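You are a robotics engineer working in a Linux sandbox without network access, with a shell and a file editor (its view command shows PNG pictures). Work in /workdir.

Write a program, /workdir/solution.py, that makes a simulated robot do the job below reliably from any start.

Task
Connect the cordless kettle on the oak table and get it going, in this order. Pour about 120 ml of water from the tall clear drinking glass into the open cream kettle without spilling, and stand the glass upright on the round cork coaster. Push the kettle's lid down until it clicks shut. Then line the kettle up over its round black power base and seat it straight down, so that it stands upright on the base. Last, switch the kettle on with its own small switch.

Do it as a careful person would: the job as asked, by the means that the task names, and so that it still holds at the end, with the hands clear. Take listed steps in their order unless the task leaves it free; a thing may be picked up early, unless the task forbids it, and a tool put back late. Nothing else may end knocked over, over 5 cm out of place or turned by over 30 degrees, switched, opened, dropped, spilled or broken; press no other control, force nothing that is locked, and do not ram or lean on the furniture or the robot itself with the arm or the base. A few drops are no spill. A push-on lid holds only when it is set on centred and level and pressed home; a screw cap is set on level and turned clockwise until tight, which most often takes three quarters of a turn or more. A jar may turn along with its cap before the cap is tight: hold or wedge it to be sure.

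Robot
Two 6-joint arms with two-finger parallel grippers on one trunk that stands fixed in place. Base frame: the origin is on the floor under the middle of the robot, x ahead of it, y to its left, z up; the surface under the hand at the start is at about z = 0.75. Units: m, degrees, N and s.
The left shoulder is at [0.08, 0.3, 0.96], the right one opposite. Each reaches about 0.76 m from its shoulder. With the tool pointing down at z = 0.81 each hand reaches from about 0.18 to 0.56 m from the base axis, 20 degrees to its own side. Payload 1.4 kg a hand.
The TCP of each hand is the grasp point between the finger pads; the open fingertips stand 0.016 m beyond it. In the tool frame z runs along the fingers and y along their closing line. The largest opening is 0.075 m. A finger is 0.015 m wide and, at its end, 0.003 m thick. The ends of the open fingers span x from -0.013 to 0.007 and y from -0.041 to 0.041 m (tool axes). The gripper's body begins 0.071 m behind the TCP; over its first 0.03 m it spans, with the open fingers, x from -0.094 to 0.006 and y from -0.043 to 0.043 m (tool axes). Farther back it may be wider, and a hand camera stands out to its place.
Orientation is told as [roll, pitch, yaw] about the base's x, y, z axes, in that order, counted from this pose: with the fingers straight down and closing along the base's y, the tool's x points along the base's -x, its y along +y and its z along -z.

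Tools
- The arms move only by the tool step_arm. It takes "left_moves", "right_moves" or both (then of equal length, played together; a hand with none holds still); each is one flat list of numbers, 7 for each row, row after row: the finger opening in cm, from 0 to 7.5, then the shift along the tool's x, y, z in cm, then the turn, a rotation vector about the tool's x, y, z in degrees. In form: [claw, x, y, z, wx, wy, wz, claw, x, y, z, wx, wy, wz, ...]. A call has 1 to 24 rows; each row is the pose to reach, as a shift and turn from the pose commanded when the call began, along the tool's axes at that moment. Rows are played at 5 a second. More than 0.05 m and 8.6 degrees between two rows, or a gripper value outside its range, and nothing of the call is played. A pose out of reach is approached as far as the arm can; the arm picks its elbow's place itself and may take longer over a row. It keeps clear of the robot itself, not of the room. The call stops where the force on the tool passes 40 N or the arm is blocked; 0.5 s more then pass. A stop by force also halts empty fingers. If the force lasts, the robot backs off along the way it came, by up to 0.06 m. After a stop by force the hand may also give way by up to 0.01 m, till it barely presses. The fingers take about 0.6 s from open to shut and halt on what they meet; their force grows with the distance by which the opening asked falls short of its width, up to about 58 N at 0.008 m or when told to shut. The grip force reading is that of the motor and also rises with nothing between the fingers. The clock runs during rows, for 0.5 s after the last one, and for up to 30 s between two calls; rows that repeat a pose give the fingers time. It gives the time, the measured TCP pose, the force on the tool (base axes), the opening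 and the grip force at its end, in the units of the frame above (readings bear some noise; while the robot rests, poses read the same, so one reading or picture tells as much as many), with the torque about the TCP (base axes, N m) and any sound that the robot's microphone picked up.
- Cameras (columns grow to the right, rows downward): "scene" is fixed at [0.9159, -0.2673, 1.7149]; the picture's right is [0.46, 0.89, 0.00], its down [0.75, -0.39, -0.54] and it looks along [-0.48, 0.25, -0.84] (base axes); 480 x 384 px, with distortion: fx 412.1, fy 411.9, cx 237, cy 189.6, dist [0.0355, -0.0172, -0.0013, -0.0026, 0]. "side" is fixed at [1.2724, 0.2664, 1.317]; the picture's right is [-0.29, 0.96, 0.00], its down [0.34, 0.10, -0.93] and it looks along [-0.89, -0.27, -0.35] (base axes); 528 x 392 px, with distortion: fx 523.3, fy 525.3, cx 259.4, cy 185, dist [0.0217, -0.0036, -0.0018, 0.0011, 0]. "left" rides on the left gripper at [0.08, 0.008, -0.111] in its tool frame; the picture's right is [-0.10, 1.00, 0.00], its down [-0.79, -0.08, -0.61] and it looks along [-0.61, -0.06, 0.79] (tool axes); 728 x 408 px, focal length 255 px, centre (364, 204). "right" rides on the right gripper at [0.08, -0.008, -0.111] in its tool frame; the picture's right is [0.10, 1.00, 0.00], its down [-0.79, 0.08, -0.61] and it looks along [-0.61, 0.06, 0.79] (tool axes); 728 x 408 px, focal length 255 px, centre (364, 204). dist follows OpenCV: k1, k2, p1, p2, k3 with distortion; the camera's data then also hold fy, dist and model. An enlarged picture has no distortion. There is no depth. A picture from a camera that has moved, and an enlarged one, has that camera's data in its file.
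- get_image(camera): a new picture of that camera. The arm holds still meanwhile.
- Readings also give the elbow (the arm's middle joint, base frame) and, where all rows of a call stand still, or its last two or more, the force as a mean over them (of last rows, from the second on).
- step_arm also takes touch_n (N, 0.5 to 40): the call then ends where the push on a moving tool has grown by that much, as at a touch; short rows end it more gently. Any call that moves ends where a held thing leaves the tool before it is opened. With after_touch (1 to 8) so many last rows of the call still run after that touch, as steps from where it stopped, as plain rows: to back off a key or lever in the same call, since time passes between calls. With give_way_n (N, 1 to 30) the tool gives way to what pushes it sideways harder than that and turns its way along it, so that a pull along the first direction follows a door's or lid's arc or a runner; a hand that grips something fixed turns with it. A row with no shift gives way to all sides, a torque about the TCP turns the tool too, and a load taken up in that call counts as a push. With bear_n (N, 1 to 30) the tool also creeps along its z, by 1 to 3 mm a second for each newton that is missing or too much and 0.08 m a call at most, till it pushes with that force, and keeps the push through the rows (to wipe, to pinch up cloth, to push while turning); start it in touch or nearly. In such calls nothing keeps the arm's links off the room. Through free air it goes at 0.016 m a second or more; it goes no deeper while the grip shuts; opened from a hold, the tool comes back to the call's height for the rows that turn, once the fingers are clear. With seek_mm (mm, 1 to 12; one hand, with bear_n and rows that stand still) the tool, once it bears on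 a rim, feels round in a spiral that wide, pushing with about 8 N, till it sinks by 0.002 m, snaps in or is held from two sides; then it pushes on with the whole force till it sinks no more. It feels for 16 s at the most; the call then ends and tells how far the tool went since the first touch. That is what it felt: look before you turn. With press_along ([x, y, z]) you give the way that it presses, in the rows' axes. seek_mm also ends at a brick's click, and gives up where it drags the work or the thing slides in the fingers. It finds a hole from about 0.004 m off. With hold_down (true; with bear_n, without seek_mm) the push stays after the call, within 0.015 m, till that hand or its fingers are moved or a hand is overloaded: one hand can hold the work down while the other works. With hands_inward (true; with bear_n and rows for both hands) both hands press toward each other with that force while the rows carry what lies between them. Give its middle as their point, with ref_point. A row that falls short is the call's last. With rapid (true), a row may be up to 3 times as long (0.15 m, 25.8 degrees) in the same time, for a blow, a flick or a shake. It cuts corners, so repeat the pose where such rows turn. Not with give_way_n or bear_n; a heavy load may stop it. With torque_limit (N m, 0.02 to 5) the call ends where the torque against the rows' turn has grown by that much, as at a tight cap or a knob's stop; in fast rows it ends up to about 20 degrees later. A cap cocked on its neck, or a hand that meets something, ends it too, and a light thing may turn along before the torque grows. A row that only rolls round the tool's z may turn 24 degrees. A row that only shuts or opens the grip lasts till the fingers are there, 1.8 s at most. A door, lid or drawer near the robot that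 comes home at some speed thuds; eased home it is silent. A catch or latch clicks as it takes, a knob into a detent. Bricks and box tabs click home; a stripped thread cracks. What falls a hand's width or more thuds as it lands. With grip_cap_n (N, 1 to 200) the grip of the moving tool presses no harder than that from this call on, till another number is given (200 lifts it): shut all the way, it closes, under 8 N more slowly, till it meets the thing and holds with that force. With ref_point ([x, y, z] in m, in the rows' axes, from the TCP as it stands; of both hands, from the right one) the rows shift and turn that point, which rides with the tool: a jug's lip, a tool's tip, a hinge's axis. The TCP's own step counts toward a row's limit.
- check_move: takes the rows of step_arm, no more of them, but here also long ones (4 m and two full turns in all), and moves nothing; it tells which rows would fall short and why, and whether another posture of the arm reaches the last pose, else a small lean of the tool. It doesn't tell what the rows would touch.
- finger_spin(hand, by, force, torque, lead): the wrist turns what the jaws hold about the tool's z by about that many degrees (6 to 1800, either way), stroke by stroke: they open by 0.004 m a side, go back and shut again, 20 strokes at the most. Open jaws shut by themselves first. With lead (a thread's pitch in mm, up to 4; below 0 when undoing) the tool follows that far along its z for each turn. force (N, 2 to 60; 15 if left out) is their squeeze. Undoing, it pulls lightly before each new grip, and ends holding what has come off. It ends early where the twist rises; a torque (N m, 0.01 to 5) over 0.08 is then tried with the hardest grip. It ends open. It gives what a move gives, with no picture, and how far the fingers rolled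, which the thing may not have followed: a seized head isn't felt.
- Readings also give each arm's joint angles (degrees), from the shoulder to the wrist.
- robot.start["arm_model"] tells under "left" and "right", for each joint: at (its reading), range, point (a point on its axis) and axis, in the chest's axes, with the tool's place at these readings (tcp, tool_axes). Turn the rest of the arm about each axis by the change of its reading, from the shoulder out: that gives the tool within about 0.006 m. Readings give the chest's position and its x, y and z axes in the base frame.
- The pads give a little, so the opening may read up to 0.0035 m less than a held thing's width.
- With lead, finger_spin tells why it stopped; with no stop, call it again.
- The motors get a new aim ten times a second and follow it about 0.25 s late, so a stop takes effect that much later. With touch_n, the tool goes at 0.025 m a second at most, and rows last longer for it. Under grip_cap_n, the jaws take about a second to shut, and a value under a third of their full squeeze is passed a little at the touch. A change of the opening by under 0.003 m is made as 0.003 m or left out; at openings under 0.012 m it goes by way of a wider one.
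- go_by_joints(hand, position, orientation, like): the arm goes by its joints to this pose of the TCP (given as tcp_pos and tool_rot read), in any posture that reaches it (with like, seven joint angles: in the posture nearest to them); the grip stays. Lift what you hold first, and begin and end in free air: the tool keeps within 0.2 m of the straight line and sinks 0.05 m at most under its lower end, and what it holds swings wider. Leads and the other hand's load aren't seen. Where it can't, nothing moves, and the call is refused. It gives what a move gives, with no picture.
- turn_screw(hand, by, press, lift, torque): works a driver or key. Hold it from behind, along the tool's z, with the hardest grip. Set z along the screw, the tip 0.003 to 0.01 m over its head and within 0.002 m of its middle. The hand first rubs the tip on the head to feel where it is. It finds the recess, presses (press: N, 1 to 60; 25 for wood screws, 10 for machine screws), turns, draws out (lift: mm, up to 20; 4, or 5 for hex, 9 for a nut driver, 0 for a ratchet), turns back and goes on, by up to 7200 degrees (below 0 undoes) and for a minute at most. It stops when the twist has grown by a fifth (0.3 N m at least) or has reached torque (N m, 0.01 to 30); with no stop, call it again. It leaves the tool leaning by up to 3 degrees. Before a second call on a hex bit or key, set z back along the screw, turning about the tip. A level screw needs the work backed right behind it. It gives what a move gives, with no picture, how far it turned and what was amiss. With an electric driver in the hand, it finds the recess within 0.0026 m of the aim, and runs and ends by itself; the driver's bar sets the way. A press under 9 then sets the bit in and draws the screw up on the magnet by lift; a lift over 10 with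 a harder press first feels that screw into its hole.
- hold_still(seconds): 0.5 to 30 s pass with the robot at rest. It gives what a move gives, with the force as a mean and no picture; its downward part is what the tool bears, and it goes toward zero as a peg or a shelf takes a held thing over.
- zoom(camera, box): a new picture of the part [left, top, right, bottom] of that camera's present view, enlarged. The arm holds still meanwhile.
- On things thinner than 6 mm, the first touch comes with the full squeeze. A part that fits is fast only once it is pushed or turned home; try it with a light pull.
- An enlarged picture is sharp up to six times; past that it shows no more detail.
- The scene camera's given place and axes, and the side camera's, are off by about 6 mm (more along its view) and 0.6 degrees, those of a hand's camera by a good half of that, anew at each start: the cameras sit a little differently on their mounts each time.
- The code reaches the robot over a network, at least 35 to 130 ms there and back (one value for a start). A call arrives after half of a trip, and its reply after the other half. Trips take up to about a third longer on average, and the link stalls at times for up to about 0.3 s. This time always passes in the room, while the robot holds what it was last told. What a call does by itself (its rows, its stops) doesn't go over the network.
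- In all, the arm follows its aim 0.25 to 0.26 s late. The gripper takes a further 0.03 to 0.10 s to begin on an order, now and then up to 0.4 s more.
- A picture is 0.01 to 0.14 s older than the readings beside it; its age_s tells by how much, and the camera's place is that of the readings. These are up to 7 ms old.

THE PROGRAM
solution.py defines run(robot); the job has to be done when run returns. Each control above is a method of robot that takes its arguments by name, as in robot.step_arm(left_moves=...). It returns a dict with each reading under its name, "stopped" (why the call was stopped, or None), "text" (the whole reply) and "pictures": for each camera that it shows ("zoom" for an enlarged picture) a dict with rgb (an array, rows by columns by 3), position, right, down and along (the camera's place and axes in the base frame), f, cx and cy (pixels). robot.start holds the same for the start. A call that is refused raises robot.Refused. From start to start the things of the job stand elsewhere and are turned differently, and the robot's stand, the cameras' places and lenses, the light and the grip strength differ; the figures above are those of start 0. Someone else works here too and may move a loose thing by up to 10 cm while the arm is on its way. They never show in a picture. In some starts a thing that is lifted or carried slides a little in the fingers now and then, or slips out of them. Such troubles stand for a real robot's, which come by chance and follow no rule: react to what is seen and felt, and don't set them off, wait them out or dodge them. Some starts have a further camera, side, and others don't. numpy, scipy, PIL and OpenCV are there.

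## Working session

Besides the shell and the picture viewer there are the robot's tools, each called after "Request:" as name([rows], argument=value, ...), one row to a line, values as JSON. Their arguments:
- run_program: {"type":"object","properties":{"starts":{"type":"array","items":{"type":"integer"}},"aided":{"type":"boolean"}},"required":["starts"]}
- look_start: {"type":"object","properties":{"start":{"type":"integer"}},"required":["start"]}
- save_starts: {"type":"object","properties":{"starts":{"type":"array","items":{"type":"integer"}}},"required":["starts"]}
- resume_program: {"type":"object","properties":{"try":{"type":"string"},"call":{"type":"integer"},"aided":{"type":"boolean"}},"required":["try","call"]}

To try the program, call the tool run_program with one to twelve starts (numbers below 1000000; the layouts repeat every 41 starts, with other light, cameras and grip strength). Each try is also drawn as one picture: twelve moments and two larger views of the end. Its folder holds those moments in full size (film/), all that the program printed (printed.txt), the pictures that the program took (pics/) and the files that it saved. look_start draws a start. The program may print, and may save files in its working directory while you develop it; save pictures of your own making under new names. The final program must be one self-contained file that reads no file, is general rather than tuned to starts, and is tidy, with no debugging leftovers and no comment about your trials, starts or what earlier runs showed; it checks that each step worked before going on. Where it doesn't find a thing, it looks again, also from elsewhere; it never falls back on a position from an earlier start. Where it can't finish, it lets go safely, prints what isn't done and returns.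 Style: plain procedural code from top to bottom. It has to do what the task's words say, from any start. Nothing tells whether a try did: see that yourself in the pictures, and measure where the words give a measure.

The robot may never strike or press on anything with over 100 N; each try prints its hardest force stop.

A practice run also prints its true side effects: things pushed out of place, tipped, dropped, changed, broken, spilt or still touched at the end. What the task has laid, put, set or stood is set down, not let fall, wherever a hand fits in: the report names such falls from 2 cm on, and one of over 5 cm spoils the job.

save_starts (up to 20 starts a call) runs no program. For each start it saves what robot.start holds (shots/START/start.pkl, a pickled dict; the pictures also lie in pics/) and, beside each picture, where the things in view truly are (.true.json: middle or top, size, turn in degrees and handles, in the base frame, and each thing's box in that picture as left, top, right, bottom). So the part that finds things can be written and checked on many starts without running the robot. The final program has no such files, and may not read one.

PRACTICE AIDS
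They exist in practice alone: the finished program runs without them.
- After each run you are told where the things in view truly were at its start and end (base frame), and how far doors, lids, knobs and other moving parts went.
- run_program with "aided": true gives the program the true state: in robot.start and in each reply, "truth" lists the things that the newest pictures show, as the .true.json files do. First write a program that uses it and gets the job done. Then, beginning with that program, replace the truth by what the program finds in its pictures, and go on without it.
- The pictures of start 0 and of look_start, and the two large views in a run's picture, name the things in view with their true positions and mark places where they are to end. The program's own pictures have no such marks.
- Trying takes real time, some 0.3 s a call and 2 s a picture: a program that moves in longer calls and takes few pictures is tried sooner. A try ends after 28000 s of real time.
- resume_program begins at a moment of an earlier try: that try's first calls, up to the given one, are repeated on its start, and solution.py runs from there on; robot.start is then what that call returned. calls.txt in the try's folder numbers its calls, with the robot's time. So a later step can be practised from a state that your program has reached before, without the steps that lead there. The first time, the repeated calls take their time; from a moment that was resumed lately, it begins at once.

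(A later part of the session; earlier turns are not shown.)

Request:
run_program(starts=[41,53,54,55,56,57,58,59,60,61,62,63], aided=true)

```text
start 41: the program ran to its end; ended at 388 s after 300 calls; force stops 0; side effects: none; picture: runs/042_start41/film.png
truly, at the start (base frame, m): tall glass middle [0.517, -0.22, 0.838], turned -179.0 degrees; kettle middle [0.548, -0.017, 0.848], turned 136.0 degrees; coaster middle [0.619, -0.216, 0.753], turned 92.0 degrees; kettle lid middle [0.532, -0.002, 1.006], turned to 81.8 degrees (shut 0.0, open 82.0); kettle base top [0.431, 0.361, 0.767], turned -53.0 degrees; kettle switch middle [0.598, 0.069, 0.772], turned to 0.0 degrees (shut 0.0, open 14.0); sugar bowl lid middle [0.43, -0.36, 0.826], turned 90.0 degrees; sugar bowl middle [0.43, -0.36, 0.782], turned 90.0 degrees; kettle base middle [0.431, 0.361, 0.761], turned -53.0 degrees; kettle base cord middle [0.451, 0.4, 0.79]; kettle plug middle [0.42, 0.508, 0.89], turned 0.0 degrees; water jug middle [0.45, -0.6, 0.855], turned 120.0 degrees; upholstery button middle [0.675, -0.39, 0.758], turned 90.0 degrees; iron plug middle [0.67, 0.508, 0.89], turned 0.0 degrees; lid middle [0.71, -0.6, 0.839], turned 90.0 degrees; dial middle [0.6, -0.68, 0.798], turned to 0.0 degrees (shut 0.0, open 355.0)
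truly, at the end (base frame, m): tall glass middle [0.619, -0.216, 0.844], turned -173.0 degrees; kettle middle [0.416, 0.332, 0.867], turned -118.0 degrees; coaster middle [0.619, -0.216, 0.753], turned 91.0 degrees; kettle lid middle [0.424, 0.353, 0.969], turned to -0.0 degrees (shut 0.0, open 82.0); kettle base top [0.432, 0.365, 0.767], turned -56.0 degrees; kettle switch middle [0.325, 0.359, 0.777], turned to 14.0 degrees (shut 0.0, open 14.0); kettle plug middle [0.42, 0.508, 0.89], turned 0.0 degrees; sugar bowl lid middle [0.43, -0.36, 0.826], turned 90.0 degrees; sugar bowl middle [0.43, -0.36, 0.782], turned 90.0 degrees; kettle base middle [0.432, 0.365, 0.761], turned -56.0 degrees; kettle base cord middle [0.453, 0.405, 0.782]
truly, parts that move: kettle lid turns from 0 (shut) to 82 (open) degrees: 81.8 at the start, -0 to 81.9 on the way, -0 at the end; kettle switch turns from 0 (shut) to 14 (open) degrees: 0 at the start, 0 to 14 on the way, 14 at the end; dial turns from 0 (shut) to 355 (open) degrees: 0 at the start, 0 to 0 on the way, 0 at the end; iron heat dial turns from 0 (shut) to 270 (open) degrees: 0 at the start, 0 to 0 on the way, 0 at the end
Poured about 121 ml.
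Trouble with seating the kettle on its base: the kettle is not seen in the hand.
Trouble with seating the kettle on its base: the kettle is not seated on its base.
All steps are done.
calls 300 sim 387.9 real 1216 cpu 96

start 53: the program ran to its end; ended at 250 s after 182 calls; force stops 0; side effects: none; picture: runs/042_start53/film.png
truly, at the start (base frame, m): tall glass middle [0.391, -0.31, 0.838], turned -79.0 degrees; kettle middle [0.459, -0.045, 0.848], turned 60.0 degrees; coaster middle [0.554, -0.331, 0.753], turned -178.0 degrees; kettle lid middle [0.469, -0.026, 1.006], turned to 81.8 degrees (shut 0.0, open 82.0); kettle base top [0.538, 0.299, 0.767], turned -146.0 degrees; kettle switch middle [0.554, -0.072, 0.772], turned to 0.0 degrees (shut 0.0, open 14.0); kettle base cord middle [0.442, 0.33, 0.789]; kettle plug middle [0.42, 0.458, 0.89], turned 0.0 degrees; kettle base middle [0.538, 0.299, 0.761], turned -146.0 degrees; water jug middle [0.45, -0.65, 0.855], turned 120.0 degrees; sugar bowl lid middle [0.43, -0.41, 0.826], turned 90.0 degrees; sugar bowl middle [0.43, -0.41, 0.782], turned 90.0 degrees; iron plug middle [0.67, 0.458, 0.89], turned 0.0 degrees; spray bottle middle [0.42, -0.86, 0.885], turned 70.0 degrees; dial middle [0.6, -0.73, 0.798], turned to 0.0 degrees (shut 0.0, open 355.0); kitchen timer middle [0.6, -0.73, 0.767], turned 90.0 degrees
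truly, at the end (base frame, m): tall glass middle [0.554, -0.331, 0.844], turned -66.0 degrees; kettle middle [0.52, 0.27, 0.864], turned -124.0 degrees; coaster middle [0.554, -0.331, 0.753], turned -178.0 degrees; kettle lid middle [0.536, 0.293, 0.965], turned to -0.0 degrees (shut 0.0, open 82.0); kettle base top [0.538, 0.299, 0.767], turned -146.0 degrees; kettle switch middle [0.428, 0.305, 0.779], turned to 13.9 degrees (shut 0.0, open 14.0); kettle plug middle [0.42, 0.458, 0.89], turned 0.0 degrees; sugar bowl lid middle [0.43, -0.41, 0.826], turned 90.0 degrees; kettle base cord middle [0.443, 0.331, 0.787]; sugar bowl middle [0.43, -0.41, 0.782], turned 90.0 degrees; kettle base middle [0.538, 0.299, 0.761], turned -146.0 degrees
truly, parts that move: kettle lid turns from 0 (shut) to 82 (open) degrees: 81.8 at the start, -0 to 81.9 on the way, -0 at the end; kettle switch turns from 0 (shut) to 14 (open) degrees: 0 at the start, 0 to 13.9 on the way, 13.9 at the end; dial turns from 0 (shut) to 355 (open) degrees: 0 at the start, 0 to 0 on the way, 0 at the end; iron heat dial turns from 0 (shut) to 270 (open) degrees: 0 at the start, 0 to 0 on the way, 0 at the end
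Poured about 116 ml.
All steps are done.
calls 182 sim 250.0 real 876 cpu 57

start 54: the program ran to its end; ended at 377 s after 259 calls; force stops 0; side effects: none; picture: runs/042_start54/film.png
truly, at the start (base frame, m): tall glass middle [0.574, -0.153, 0.838], turned -133.0 degrees; kettle middle [0.533, -0.003, 0.848], turned -174.0 degrees; coaster middle [0.662, -0.279, 0.753], turned 93.0 degrees; kettle lid middle [0.511, -0.006, 1.006], turned to 81.8 degrees (shut 0.0, open 82.0); kettle base top [0.549, 0.238, 0.767], turned 142.0 degrees; kettle switch middle [0.499, 0.091, 0.772], turned to 0.0 degrees (shut 0.0, open 14.0); kettle base cord middle [0.473, 0.369, 0.778]; sugar bowl lid middle [0.53, -0.41, 0.826], turned 90.0 degrees; kettle plug middle [0.52, 0.458, 0.89], turned 0.0 degrees; sugar bowl middle [0.53, -0.41, 0.782], turned 90.0 degrees; kettle base middle [0.549, 0.238, 0.761], turned 142.0 degrees; water jug middle [0.55, -0.65, 0.855], turned 120.0 degrees; iron plug middle [0.77, 0.458, 0.89], turned 0.0 degrees; upholstery button middle [0.775, -0.44, 0.758], turned 90.0 degrees
truly, at the end (base frame, m): tall glass middle [0.661, -0.281, 0.844], turned -169.0 degrees; kettle middle [0.53, 0.214, 0.864], turned -129.0 degrees; coaster middle [0.662, -0.279, 0.753], turned 93.0 degrees; kettle lid middle [0.548, 0.235, 0.965], turned to -0.0 degrees (shut 0.0, open 82.0); kettle base top [0.549, 0.238, 0.767], turned 142.0 degrees; kettle switch middle [0.441, 0.256, 0.779], turned to 14.0 degrees (shut 0.0, open 14.0); kettle plug middle [0.52, 0.458, 0.89], turned 0.0 degrees; kettle base cord middle [0.473, 0.369, 0.778]; sugar bowl lid middle [0.53, -0.41, 0.826], turned 90.0 degrees; sugar bowl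 middle [0.53, -0.41, 0.782], turned 90.0 degrees; kettle base middle [0.549, 0.238, 0.761], turned 142.0 degrees
truly, parts that move: kettle lid turns from 0 (shut) to 82 (open) degrees: 81.8 at the start, -0 to 81.9 on the way, -0 at the end; kettle switch turns from 0 (shut) to 14 (open) degrees: 0 at the start, 0 to 14 on the way, 14 at the end; iron heat dial turns from 0 (shut) to 270 (open) degrees: 0 at the start, 0 to 0 on the way, 0 at the end
Poured about 125 ml.
All steps are done.
calls 259 sim 377.0 real 1317 cpu 76

start 55: the program ran to its end; ended at 430 s after 333 calls; force stops 0; side effects: none; picture: runs/042_start55/film.png
truly, at the start (base frame, m): tall glass middle [0.425, -0.142, 0.838], turned -123.0 degrees; kettle middle [0.534, 0.027, 0.848], turned -9.0 degrees; coaster middle [0.571, -0.249, 0.753], turned -95.0 degrees; kettle lid middle [0.556, 0.024, 1.006], turned to 81.8 degrees (shut 0.0, open 82.0); kettle base top [0.431, 0.411, 0.767], turned -111.0 degrees; kettle switch middle [0.543, -0.072, 0.772], turned to 0.0 degrees (shut 0.0, open 14.0); sugar bowl lid middle [0.43, -0.31, 0.826], turned 90.0 degrees; sugar bowl middle [0.43, -0.31, 0.782], turned 90.0 degrees; kettle base cord middle [0.426, 0.434, 0.793]; kettle base middle [0.431, 0.411, 0.761], turned -111.0 degrees; kettle plug middle [0.42, 0.558, 0.89], turned 0.0 degrees; water jug middle [0.45, -0.55, 0.855], turned 120.0 degrees; upholstery button middle [0.675, -0.34, 0.758], turned 90.0 degrees; upholstery button middle [0.72, -0.4, 0.758], turned 90.0 degrees; iron plug middle [0.67, 0.558, 0.89], turned 0.0 degrees; dial middle [0.6, -0.63, 0.798], turned to 0.0 degrees (shut 0.0, open 355.0)
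truly, at the end (base frame, m): tall glass middle [0.569, -0.246, 0.844], turned -140.0 degrees; kettle middle [0.42, 0.384, 0.87], turned -105.0 degrees; coaster middle [0.571, -0.249, 0.753], turned -95.0 degrees; kettle lid middle [0.418, 0.409, 0.971], turned to -0.0 degrees (shut 0.0, open 82.0); kettle base top [0.434, 0.418, 0.767], turned -112.0 degrees; kettle switch middle [0.331, 0.388, 0.775], turned to 14.0 degrees (shut 0.0, open 14.0); sugar bowl lid middle [0.43, -0.31, 0.826], turned 90.0 degrees; sugar bowl middle [0.43, -0.31, 0.782], turned 90.0 degrees; kettle plug middle [0.42, 0.558, 0.89], turned 0.0 degrees; kettle base cord middle [0.428, 0.442, 0.783]; kettle base middle [0.434, 0.418, 0.761], turned -112.0 degrees; water jug middle [0.45, -0.55, 0.855], turned 120.0 degrees
truly, parts that move: kettle lid turns from 0 (shut) to 82 (open) degrees: 81.8 at the start, -0 to 82 on the way, -0 at the end; kettle switch turns from 0 (shut) to 14 (open) degrees: 0 at the start, 0 to 14 on the way, 14 at the end; dial turns from 0 (shut) to 355 (open) degrees: 0 at the start, 0 to 0 on the way, 0 at the end; iron heat dial turns from 0 (shut) to 270 (open) degrees: 0 at the start, 0 to 0 on the way, 0 at the end
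Poured about 123 ml.
Trouble with seating the kettle on its base: the kettle is not seated on its base.
Trouble with seating the kettle on its base: the kettle is not seated on its base.
All steps are done.
calls 333 sim 429.8 real 1355 cpu 100

start 56: the program did not end by itself; ended at 63 s after 38 calls; force stops 0; side effects: kettle is still touched; picture: runs/042_start56/film.png
truly, at the start (base frame, m): tall glass middle [0.422, -0.278, 0.838], turned 69.0 degrees; kettle middle [0.494, -0.008, 0.848], turned -159.0 degrees; coaster middle [0.611, -0.333, 0.753], turned -83.0 degrees; kettle lid middle [0.474, -0.017, 1.006], turned to 81.8 degrees (shut 0.0, open 82.0); kettle base top [0.458, 0.318, 0.767], turned -162.0 degrees; kettle switch middle [0.437, 0.073, 0.772], turned to 0.0 degrees (shut 0.0, open 14.0); kettle base cord middle [0.382, 0.352, 0.786]; kettle base middle [0.458, 0.318, 0.761], turned -162.0 degrees; kettle plug middle [0.42, 0.458, 0.89], turned 0.0 degrees; sugar bowl lid middle [0.43, -0.41, 0.826], turned 90.0 degrees; sugar bowl middle [0.43, -0.41, 0.782], turned 90.0 degrees; water jug middle [0.45, -0.65, 0.855], turned 120.0 degrees; iron plug middle [0.67, 0.458, 0.89], turned 0.0 degrees; spray bottle middle [0.42, -0.86, 0.885], turned 70.0 degrees; dial middle [0.6, -0.73, 0.798], turned to 0.0 degrees (shut 0.0, open 355.0); upholstery button middle [0.675, -0.44, 0.758], turned 90.0 degrees
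truly, at the end (base frame, m): tall glass middle [0.422, -0.278, 0.838], turned 69.0 degrees; kettle middle [0.499, 0.059, 0.848], turned 107.0 degrees; coaster middle [0.611, -0.333, 0.753], turned -83.0 degrees; kettle lid middle [0.492, 0.08, 1.006], turned to 81.9 degrees (shut 0.0, open 82.0); kettle base top [0.458, 0.318, 0.767], turned -162.0 degrees; kettle switch middle [0.584, 0.111, 0.772], turned to 0.0 degrees (shut 0.0, open 14.0); kettle base middle [0.458, 0.318, 0.761], turned -162.0 degrees; kettle base cord middle [0.382, 0.352, 0.786]; kettle plug middle [0.42, 0.458, 0.89], turned 0.0 degrees; sugar bowl lid middle [0.43, -0.41, 0.826], turned 90.0 degrees; iron heat dial middle [0.83, 0.135, 0.835], turned to 0.0 degrees (shut 0.0, open 270.0); iron middle [0.83, 0.12, 0.832], turned 90.0 degrees; iron plug middle [0.67, 0.458, 0.89], turned 0.0 degrees; sugar bowl middle [0.43, -0.41, 0.782], turned 90.0 degrees; silicone iron rest middle [0.83, 0.12, 0.753], turned 90.0 degrees
truly, parts that move: kettle lid turns from 0 (shut) to 82 (open) degrees: 81.8 at the start, 81.8 to 81.9 on the way, 81.9 at the end; kettle switch turns from 0 (shut) to 14 (open) degrees: 0 at the start, 0 to 0 on the way, 0 at the end; dial turns from 0 (shut) to 355 (open) degrees: 0 at the start, 0 to 0 on the way, 0 at the end; spray bottle trigger turns from 0 (shut) to 20 (open) degrees: -0 at the start, -0 to -0 on the way, -0 at the end; iron heat dial turns from 0 (shut) to 270 (open) degrees: 0 at the start, 0 to 0 on the way, 0 at the end

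start 57: the program ran to its end; ended at 267 s after 195 calls; force stops 0; side effects: none; picture: runs/042_start57/film.png
truly, at the start (base frame, m): tall glass middle [0.333, -0.128, 0.838], turned -140.0 degrees; kettle middle [0.468, 0.035, 0.848], turned -4.0 degrees; coaster middle [0.476, -0.135, 0.753], turned -103.0 degrees; kettle lid middle [0.49, 0.034, 1.006], turned to 81.8 degrees (shut 0.0, open 82.0); kettle base top [0.443, 0.325, 0.767], turned 13.0 degrees; kettle switch middle [0.485, -0.063, 0.772], turned to 0.0 degrees (shut 0.0, open 14.0); sugar bowl lid middle [0.33, -0.31, 0.826], turned 90.0 degrees; sugar bowl middle [0.33, -0.31, 0.782], turned 90.0 degrees; kettle base middle [0.443, 0.325, 0.761], turned 13.0 degrees; kettle base cord middle [0.423, 0.473, 0.793]; upholstery button middle [0.575, -0.34, 0.758], turned 90.0 degrees; kettle plug middle [0.32, 0.558, 0.89], turned 0.0 degrees; upholstery button middle [0.57, -0.45, 0.758], turned 90.0 degrees; water jug middle [0.35, -0.55, 0.855], turned 120.0 degrees; upholstery button middle [0.62, -0.4, 0.758], turned 90.0 degrees; iron plug middle [0.57, 0.558, 0.89], turned 0.0 degrees
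truly, at the end (base frame, m): tall glass middle [0.477, -0.134, 0.844], turned -161.0 degrees; kettle middle [0.427, 0.297, 0.864], turned -120.0 degrees; coaster middle [0.476, -0.135, 0.753], turned -103.0 degrees; kettle lid middle [0.442, 0.321, 0.965], turned to -0.0 degrees (shut 0.0, open 82.0); kettle base top [0.443, 0.325, 0.767], turned 13.0 degrees; kettle switch middle [0.333, 0.324, 0.779], turned to 14.0 degrees (shut 0.0, open 14.0); sugar bowl lid middle [0.33, -0.31, 0.826], turned 90.0 degrees; sugar bowl middle [0.33, -0.31, 0.782], turned 90.0 degrees; kettle plug middle [0.32, 0.558, 0.89], turned 0.0 degrees; kettle base middle [0.443, 0.325, 0.761], turned 13.0 degrees; water jug middle [0.35, -0.55, 0.855], turned 120.0 degrees; kettle base cord middle [0.423, 0.473, 0.793]
truly, parts that move: kettle lid turns from 0 (shut) to 82 (open) degrees: 81.8 at the start, -0 to 81.9 on the way, -0 at the end; kettle switch turns from 0 (shut) to 14 (open) degrees: 0 at the start, 0 to 14 on the way, 14 at the end; dial turns from 0 (shut) to 355 (open) degrees: 0 at the start, 0 to 0 on the way, 0 at the end; iron heat dial turns from 0 (shut) to 270 (open) degrees: 0 at the start, 0 to 0 on the way, 0 at the end
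Poured about 125 ml.
All steps are done.
calls 195 sim 267.1 real 1128 cpu 65

start 58: the program ran to its end; ended at 263 s after 184 calls; force stops 0; side effects: none; picture: runs/042_start58/film.png
truly, at the start (base frame, m): tall glass middle [0.378, -0.253, 0.838], turned -25.0 degrees; kettle middle [0.476, -0.035, 0.848], turned -160.0 degrees; coaster middle [0.519, -0.244, 0.753], turned 26.0 degrees; kettle lid middle [0.456, -0.043, 1.006], turned to 81.8 degrees (shut 0.0, open 82.0); kettle base top [0.39, 0.251, 0.767], turned 60.0 degrees; kettle switch middle [0.421, 0.048, 0.772], turned to 0.0 degrees (shut 0.0, open 14.0); kettle base middle [0.39, 0.251, 0.761], turned 60.0 degrees; sugar bowl lid middle [0.38, -0.36, 0.826], turned 90.0 degrees; sugar bowl middle [0.38, -0.36, 0.782], turned 90.0 degrees; kettle base cord middle [0.367, 0.45, 0.773]; upholstery button middle [0.625, -0.39, 0.758], turned 90.0 degrees; upholstery button middle [0.67, -0.45, 0.758], turned 90.0 degrees; upholstery button middle [0.62, -0.5, 0.758], turned 90.0 degrees; iron plug middle [0.62, 0.508, 0.89], turned 0.0 degrees; armrest cover middle [0.77, -0.166, 0.765], its own corners [[0.894, -0.323, 0.765], [0.893, -0.029, 0.765], [0.666, -0.019, 0.769], [0.666, -0.311, 0.766]], 100% lying open; water jug middle [0.4, -0.6, 0.855], turned 120.0 degrees
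truly, at the end (base frame, m): tall glass middle [0.519, -0.246, 0.844], turned 10.0 degrees; kettle middle [0.367, 0.229, 0.864], turned -134.0 degrees; coaster middle [0.519, -0.244, 0.753], turned 26.0 degrees; kettle lid middle [0.387, 0.249, 0.965], turned to -0.0 degrees (shut 0.0, open 82.0); kettle base top [0.39, 0.251, 0.767], turned 60.0 degrees; kettle switch middle [0.282, 0.278, 0.779], turned to 14.0 degrees (shut 0.0, open 14.0); kettle plug middle [0.37, 0.508, 0.89], turned 0.0 degrees; sugar bowl lid middle [0.38, -0.36, 0.826], turned 90.0 degrees; sugar bowl middle [0.38, -0.36, 0.782], turned 90.0 degrees; kettle base middle [0.39, 0.251, 0.761], turned 60.0 degrees; kettle base cord middle [0.367, 0.45, 0.773]; water jug middle [0.4, -0.6, 0.855], turned 120.0 degrees
truly, parts that move: kettle lid turns from 0 (shut) to 82 (open) degrees: 81.8 at the start, -0 to 81.9 on the way, -0 at the end; kettle switch turns from 0 (shut) to 14 (open) degrees: 0 at the start, 0 to 14 on the way, 14 at the end; iron heat dial turns from 0 (shut) to 270 (open) degrees: 0 at the start, 0 to 0 on the way, 0 at the end
Poured about 122 ml.
All steps are done.
calls 184 sim 262.8 real 1098 cpu 56

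start 59: the program ran to its end; ended at 271 s after 196 calls; force stops 0; side effects: none; picture: runs/042_start59/film.png
truly, at the start (base frame, m): tall glass middle [0.484, -0.204, 0.838], turned -64.0 degrees; kettle middle [0.598, -0.005, 0.848], turned -125.0 degrees; coaster middle [0.671, -0.246, 0.753], turned 16.0 degrees; kettle lid middle [0.586, -0.023, 1.006], turned to 81.8 degrees (shut 0.0, open 82.0); kettle base top [0.544, 0.295, 0.767], turned 96.0 degrees; kettle switch middle [0.505, 0.032, 0.772], turned to 0.0 degrees (shut 0.0, open 14.0); sugar bowl lid middle [0.53, -0.41, 0.826], turned 90.0 degrees; kettle plug middle [0.52, 0.458, 0.89], turned 0.0 degrees; kettle base middle [0.544, 0.295, 0.761], turned 96.0 degrees; kettle base cord middle [0.483, 0.436, 0.773]; sugar bowl middle [0.53, -0.41, 0.782], turned 90.0 degrees; water jug middle [0.55, -0.65, 0.855], turned 120.0 degrees; iron plug middle [0.77, 0.458, 0.89], turned 0.0 degrees; upholstery button middle [0.775, -0.44, 0.758], turned 90.0 degrees
truly, at the end (base frame, m): tall glass middle [0.674, -0.247, 0.844], turned -114.0 degrees; kettle middle [0.525, 0.265, 0.864], turned -125.0 degrees; coaster middle [0.671, -0.246, 0.753], turned 16.0 degrees; kettle lid middle [0.541, 0.287, 0.965], turned to -0.0 degrees (shut 0.0, open 82.0); kettle base top [0.544, 0.295, 0.767], turned 96.0 degrees; kettle switch middle [0.433, 0.301, 0.779], turned to 14.0 degrees (shut 0.0, open 14.0); kettle plug middle [0.52, 0.458, 0.89], turned 0.0 degrees; sugar bowl lid middle [0.53, -0.41, 0.826], turned 90.0 degrees; kettle base cord middle [0.483, 0.436, 0.773]; sugar bowl middle [0.53, -0.41, 0.782], turned 90.0 degrees; kettle base middle [0.544, 0.295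, 0.761], turned 96.0 degrees
truly, parts that move: kettle lid turns from 0 (shut) to 82 (open) degrees: 81.8 at the start, -0 to 82 on the way, -0 at the end; kettle switch turns from 0 (shut) to 14 (open) degrees: 0 at the start, 0 to 14 on the way, 14 at the end; iron heat dial turns from 0 (shut) to 270 (open) degrees: 0 at the start, 0 to 0 on the way, 0 at the end
Poured about 121 ml.
All steps are done.
calls 196 sim 271.1 real 916 cpu 65

start 60: the program ran to its end; ended at 365 s after 254 calls; force stops 0; side effects: none; picture: runs/042_start60/film.png
truly, at the start (base frame, m): tall glass middle [0.328, -0.257, 0.838], turned 20.0 degrees; kettle middle [0.495, -0.008, 0.848], turned 35.0 degrees; coaster middle [0.533, -0.216, 0.753], turned -84.0 degrees; kettle lid middle [0.512, 0.005, 1.006], turned to 81.8 degrees (shut 0.0, open 82.0); kettle base top [0.398, 0.327, 0.767], turned -166.0 degrees; kettle switch middle [0.569, -0.074, 0.772], turned to 0.0 degrees (shut 0.0, open 14.0); sugar bowl lid middle [0.38, -0.36, 0.826], turned 90.0 degrees; sugar bowl middle [0.38, -0.36, 0.782], turned 90.0 degrees; kettle base middle [0.398, 0.327, 0.761], turned -166.0 degrees; kettle base cord middle [0.333, 0.385, 0.791]; kettle plug middle [0.37, 0.508, 0.89], turned 0.0 degrees; iron plug middle [0.62, 0.508, 0.89], turned 0.0 degrees; water jug middle [0.4, -0.6, 0.855], turned 120.0 degrees; upholstery button middle [0.62, -0.5, 0.758], turned 90.0 degrees; lid middle [0.66, -0.6, 0.839], turned 90.0 degrees; iron heat dial middle [0.78, 0.185, 0.835], turned to 0.0 degrees (shut 0.0, open 270.0)
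truly, at the end (base frame, m): tall glass middle [0.531, -0.215, 0.844], turned -1.0 degrees; kettle middle [0.378, 0.297, 0.864], turned -126.0 degrees; coaster middle [0.533, -0.216, 0.753], turned -84.0 degrees; kettle lid middle [0.394, 0.319, 0.965], turned to -0.0 degrees (shut 0.0, open 82.0); kettle base top [0.398, 0.327, 0.767], turned -166.0 degrees; kettle switch middle [0.285, 0.334, 0.788], turned to 0.0 degrees (shut 0.0, open 14.0); kettle plug middle [0.37, 0.508, 0.89], turned 0.0 degrees; sugar bowl lid middle [0.38, -0.36, 0.826], turned 90.0 degrees; kettle base cord middle [0.333, 0.385, 0.791]; sugar bowl middle [0.38, -0.36, 0.782], turned 90.0 degrees; kettle base middle [0.398, 0.327, 0.761], turned -166.0 degrees; water jug middle [0.4, -0.6, 0.855], turned 120.0 degrees
truly, parts that move: kettle lid turns from 0 (shut) to 82 (open) degrees: 81.8 at the start, -0 to 81.9 on the way, -0 at the end; kettle switch turns from 0 (shut) to 14 (open) degrees: 0 at the start, 0 to 0 on the way, 0 at the end; iron heat dial turns from 0 (shut) to 270 (open) degrees: 0 at the start, 0 to 0 on the way, 0 at the end
Poured about 133 ml.
Trouble with switching the kettle on: the switch is out of reach.
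Trouble with switching the kettle on: the switch is out of reach.
Trouble with switching the kettle on: the switch is out of reach.
Trouble with switching the kettle on: the switch is out of reach.
Trouble with switching the kettle on: the switch is out of reach.
Not done: switching the kettle on.
calls 254 sim 365.4 real 1343 cpu 79

start 61: the program ran to its end; ended at 362 s after 273 calls; force stops 0; side effects: none; picture: runs/042_start61/film.png
truly, at the start (base frame, m): tall glass middle [0.48, -0.31, 0.838], turned -100.0 degrees; kettle middle [0.52, -0.075, 0.848], turned -82.0 degrees; coaster middle [0.71, -0.348, 0.753], turned 79.0 degrees; kettle lid middle [0.523, -0.097, 1.006], turned to 81.8 degrees (shut 0.0, open 82.0); kettle base top [0.531, 0.311, 0.767], turned -105.0 degrees; kettle switch middle [0.427, -0.113, 0.772], turned to 0.0 degrees (shut 0.0, open 14.0); kettle base cord middle [0.53, 0.334, 0.793]; kettle base middle [0.531, 0.311, 0.761], turned -105.0 degrees; kettle plug middle [0.52, 0.458, 0.89], turned 0.0 degrees; water jug middle [0.55, -0.65, 0.855], turned 120.0 degrees; sugar bowl lid middle [0.53, -0.41, 0.826], turned 90.0 degrees; sugar bowl middle [0.53, -0.41, 0.782], turned 90.0 degrees; spray bottle middle [0.52, -0.86, 0.885], turned 70.0 degrees; iron plug middle [0.77, 0.458, 0.89], turned 0.0 degrees; spray bottle trigger middle [0.507, -0.894, 0.975], turned to -0.0 degrees (shut 0.0, open 20.0); dial middle [0.7, -0.73, 0.798], turned to 0.0 degrees (shut 0.0, open 355.0)
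truly, at the end (base frame, m): tall glass middle [0.709, -0.345, 0.844], turned -141.0 degrees; kettle middle [0.507, 0.29, 0.868], turned -121.0 degrees; coaster middle [0.71, -0.348, 0.753], turned 79.0 degrees; kettle lid middle [0.513, 0.311, 0.971], turned to -0.0 degrees (shut 0.0, open 82.0); kettle base top [0.53, 0.317, 0.767], turned -105.0 degrees; kettle switch middle [0.422, 0.323, 0.776], turned to 14.0 degrees (shut 0.0, open 14.0); kettle plug middle [0.52, 0.458, 0.89], turned 0.0 degrees; sugar bowl lid middle [0.53, -0.41, 0.826], turned 90.0 degrees; kettle base cord middle [0.527, 0.342, 0.783]; kettle base middle [0.53, 0.317, 0.761], turned -105.0 degrees; sugar bowl middle [0.53, -0.41, 0.782], turned 90.0 degrees
truly, parts that move: kettle lid turns from 0 (shut) to 82 (open) degrees: 81.8 at the start, -0 to 81.9 on the way, -0 at the end; kettle switch turns from 0 (shut) to 14 (open) degrees: 0 at the start, 0 to 14 on the way, 14 at the end; spray bottle trigger turns from 0 (shut) to 20 (open) degrees: -0 at the start, -0 to -0 on the way, -0 at the end; dial turns from 0 (shut) to 355 (open) degrees: 0 at the start, 0 to 0 on the way, 0 at the end; iron heat dial turns from 0 (shut) to 270 (open) degrees: 0 at the start, 0 to 0 on the way, 0 at the end
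Poured about 126 ml.
All steps are done.
calls 273 sim 361.7 real 1225 cpu 79

start 62: the program ran to its end; ended at 278 s after 217 calls; force stops 0; side effects: none; picture: runs/042_start62/film.png
truly, at the start (base frame, m): tall glass middle [0.441, -0.22, 0.838], turned 157.0 degrees; kettle middle [0.442, -0.044, 0.848], turned 90.0 degrees; coaster middle [0.568, -0.306, 0.753], turned -84.0 degrees; kettle lid middle [0.442, -0.022, 1.006], turned to 81.8 degrees (shut 0.0, open 82.0); kettle base top [0.495, 0.259, 0.767], turned -164.0 degrees; kettle switch middle [0.539, -0.02, 0.772], turned to 0.0 degrees (shut 0.0, open 14.0); kettle base cord middle [0.41, 0.322, 0.789]; kettle plug middle [0.42, 0.458, 0.89], turned 0.0 degrees; kettle base middle [0.495, 0.259, 0.761], turned -164.0 degrees; sugar bowl lid middle [0.43, -0.41, 0.826], turned 90.0 degrees; sugar bowl middle [0.43, -0.41, 0.782], turned 90.0 degrees; iron plug middle [0.67, 0.458, 0.89], turned 0.0 degrees; water jug middle [0.45, -0.65, 0.855], turned 120.0 degrees; upholstery button middle [0.675, -0.44, 0.758], turned 90.0 degrees
truly, at the end (base frame, m): tall glass middle [0.568, -0.303, 0.844], turned 101.0 degrees; kettle middle [0.481, 0.235, 0.864], turned -129.0 degrees; coaster middle [0.568, -0.306, 0.753], turned -84.0 degrees; kettle lid middle [0.499, 0.257, 0.965], turned to -0.0 degrees (shut 0.0, open 82.0); kettle base top [0.495, 0.259, 0.767], turned -164.0 degrees; kettle switch middle [0.391, 0.277, 0.779], turned to 14.0 degrees (shut 0.0, open 14.0); kettle plug middle [0.42, 0.458, 0.89], turned 0.0 degrees; kettle base cord middle [0.41, 0.322, 0.789]; sugar bowl lid middle [0.43, -0.41, 0.826], turned 90.0 degrees; sugar bowl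 middle [0.43, -0.41, 0.782], turned 90.0 degrees; kettle base middle [0.495, 0.259, 0.761], turned -164.0 degrees
truly, parts that move: kettle lid turns from 0 (shut) to 82 (open) degrees: 81.8 at the start, -0 to 81.9 on the way, -0 at the end; kettle switch turns from 0 (shut) to 14 (open) degrees: 0 at the start, 0 to 14 on the way, 14 at the end; iron heat dial turns from 0 (shut) to 270 (open) degrees: 0 at the start, 0 to 0 on the way, 0 at the end
Poured about 119 ml.
All steps are done.
calls 217 sim 278.3 real 1030 cpu 69

start 63: the program ran to its end; ended at 261 s after 184 calls; force stops 0; side effects: none; picture: runs/042_start63/film.png
truly, at the start (base frame, m): tall glass middle [0.371, -0.224, 0.838], turned -23.0 degrees; kettle middle [0.479, -0.011, 0.848], turned 81.0 degrees; coaster middle [0.506, -0.332, 0.753], turned 87.0 degrees; kettle lid middle [0.482, 0.011, 1.006], turned to 81.8 degrees (shut 0.0, open 82.0); kettle base top [0.424, 0.23, 0.767], turned -7.0 degrees; kettle switch middle [0.578, -0.002, 0.772], turned to 0.0 degrees (shut 0.0, open 14.0); kettle base cord middle [0.444, 0.383, 0.798]; sugar bowl lid middle [0.38, -0.36, 0.826], turned 90.0 degrees; kettle base middle [0.424, 0.23, 0.761], turned -7.0 degrees; sugar bowl middle [0.38, -0.36, 0.782], turned 90.0 degrees; upholstery button middle [0.625, -0.39, 0.758], turned 90.0 degrees; kettle plug middle [0.37, 0.508, 0.89], turned 0.0 degrees; upholstery button middle [0.67, -0.45, 0.758], turned 90.0 degrees; upholstery button middle [0.62, -0.5, 0.758], turned 90.0 degrees; iron plug middle [0.62, 0.508, 0.89], turned 0.0 degrees; armrest cover middle [0.77, -0.166, 0.765], its own corners [[0.894, -0.323, 0.765], [0.893, -0.029, 0.765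], [0.666, -0.019, 0.769], [0.666, -0.311, 0.766]], 100% lying open
truly, at the end (base frame, m): tall glass middle [0.511, -0.332, 0.844], turned -100.0 degrees; kettle middle [0.403, 0.206, 0.864], turned -135.0 degrees; coaster middle [0.506, -0.332, 0.753], turned 87.0 degrees; kettle lid middle [0.423, 0.226, 0.965], turned to -0.0 degrees (shut 0.0, open 82.0); kettle base top [0.424, 0.23, 0.767], turned -7.0 degrees; kettle switch middle [0.319, 0.257, 0.779], turned to 14.0 degrees (shut 0.0, open 14.0); sugar bowl lid middle [0.38, -0.36, 0.826], turned 90.0 degrees; kettle plug middle [0.37, 0.508, 0.89], turned 0.0 degrees; sugar bowl middle [0.38, -0.36, 0.782], turned 90.0 degrees; kettle base cord middle [0.444, 0.383, 0.798]; kettle base middle [0.424, 0.23, 0.761], turned -7.0 degrees; water jug middle [0.4, -0.6, 0.855], turned 120.0 degrees
truly, parts that move: kettle lid turns from 0 (shut) to 82 (open) degrees: 81.8 at the start, -0 to 81.9 on the way, -0 at the end; kettle switch turns from 0 (shut) to 14 (open) degrees: 0 at the start, 0 to 14 on the way, 14 at the end; iron heat dial turns from 0 (shut) to 270 (open) degrees: 0 at the start, 0 to 0 on the way, 0 at the end
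Poured about 120 ml.
All steps are done.
calls 184 sim 261.1 real 992 cpu 55
```

```bash
cd /workdir; ls; ls runs | tail -30; wc -l src/*; cat dev/mk.sh
```

```text
dev
pics
runs
shots
solution.py
src
start0
v
033_start50
033_start51
034_start40
034_start41
034_start42
034_start46
041_start111
041_start114
041_start130
041_start139
041_start141
041_start147
041_start159
041_start164
041_start41
041_start46
041_start52
041_start79
042_start41
042_start53
042_start54
042_start55
042_start56
042_start57
042_start58
042_start59
042_start60
042_start61
042_start62
042_start63
  360 src/p1.py
  411 src/p2.py
  283 src/p3.py
  259 src/p4.py
  633 src/p5.py
 1946 total
#!/bin/bash
cd /workdir; if [ "$1" = final ]; then cat src/p[1-9].py > solution.py; else cat src/p[1-9].py "$@" dev/harness.py > solution.py; fi; python -c "import ast;ast.parse(open('solution.py').read())"; wc -l solution.py
```

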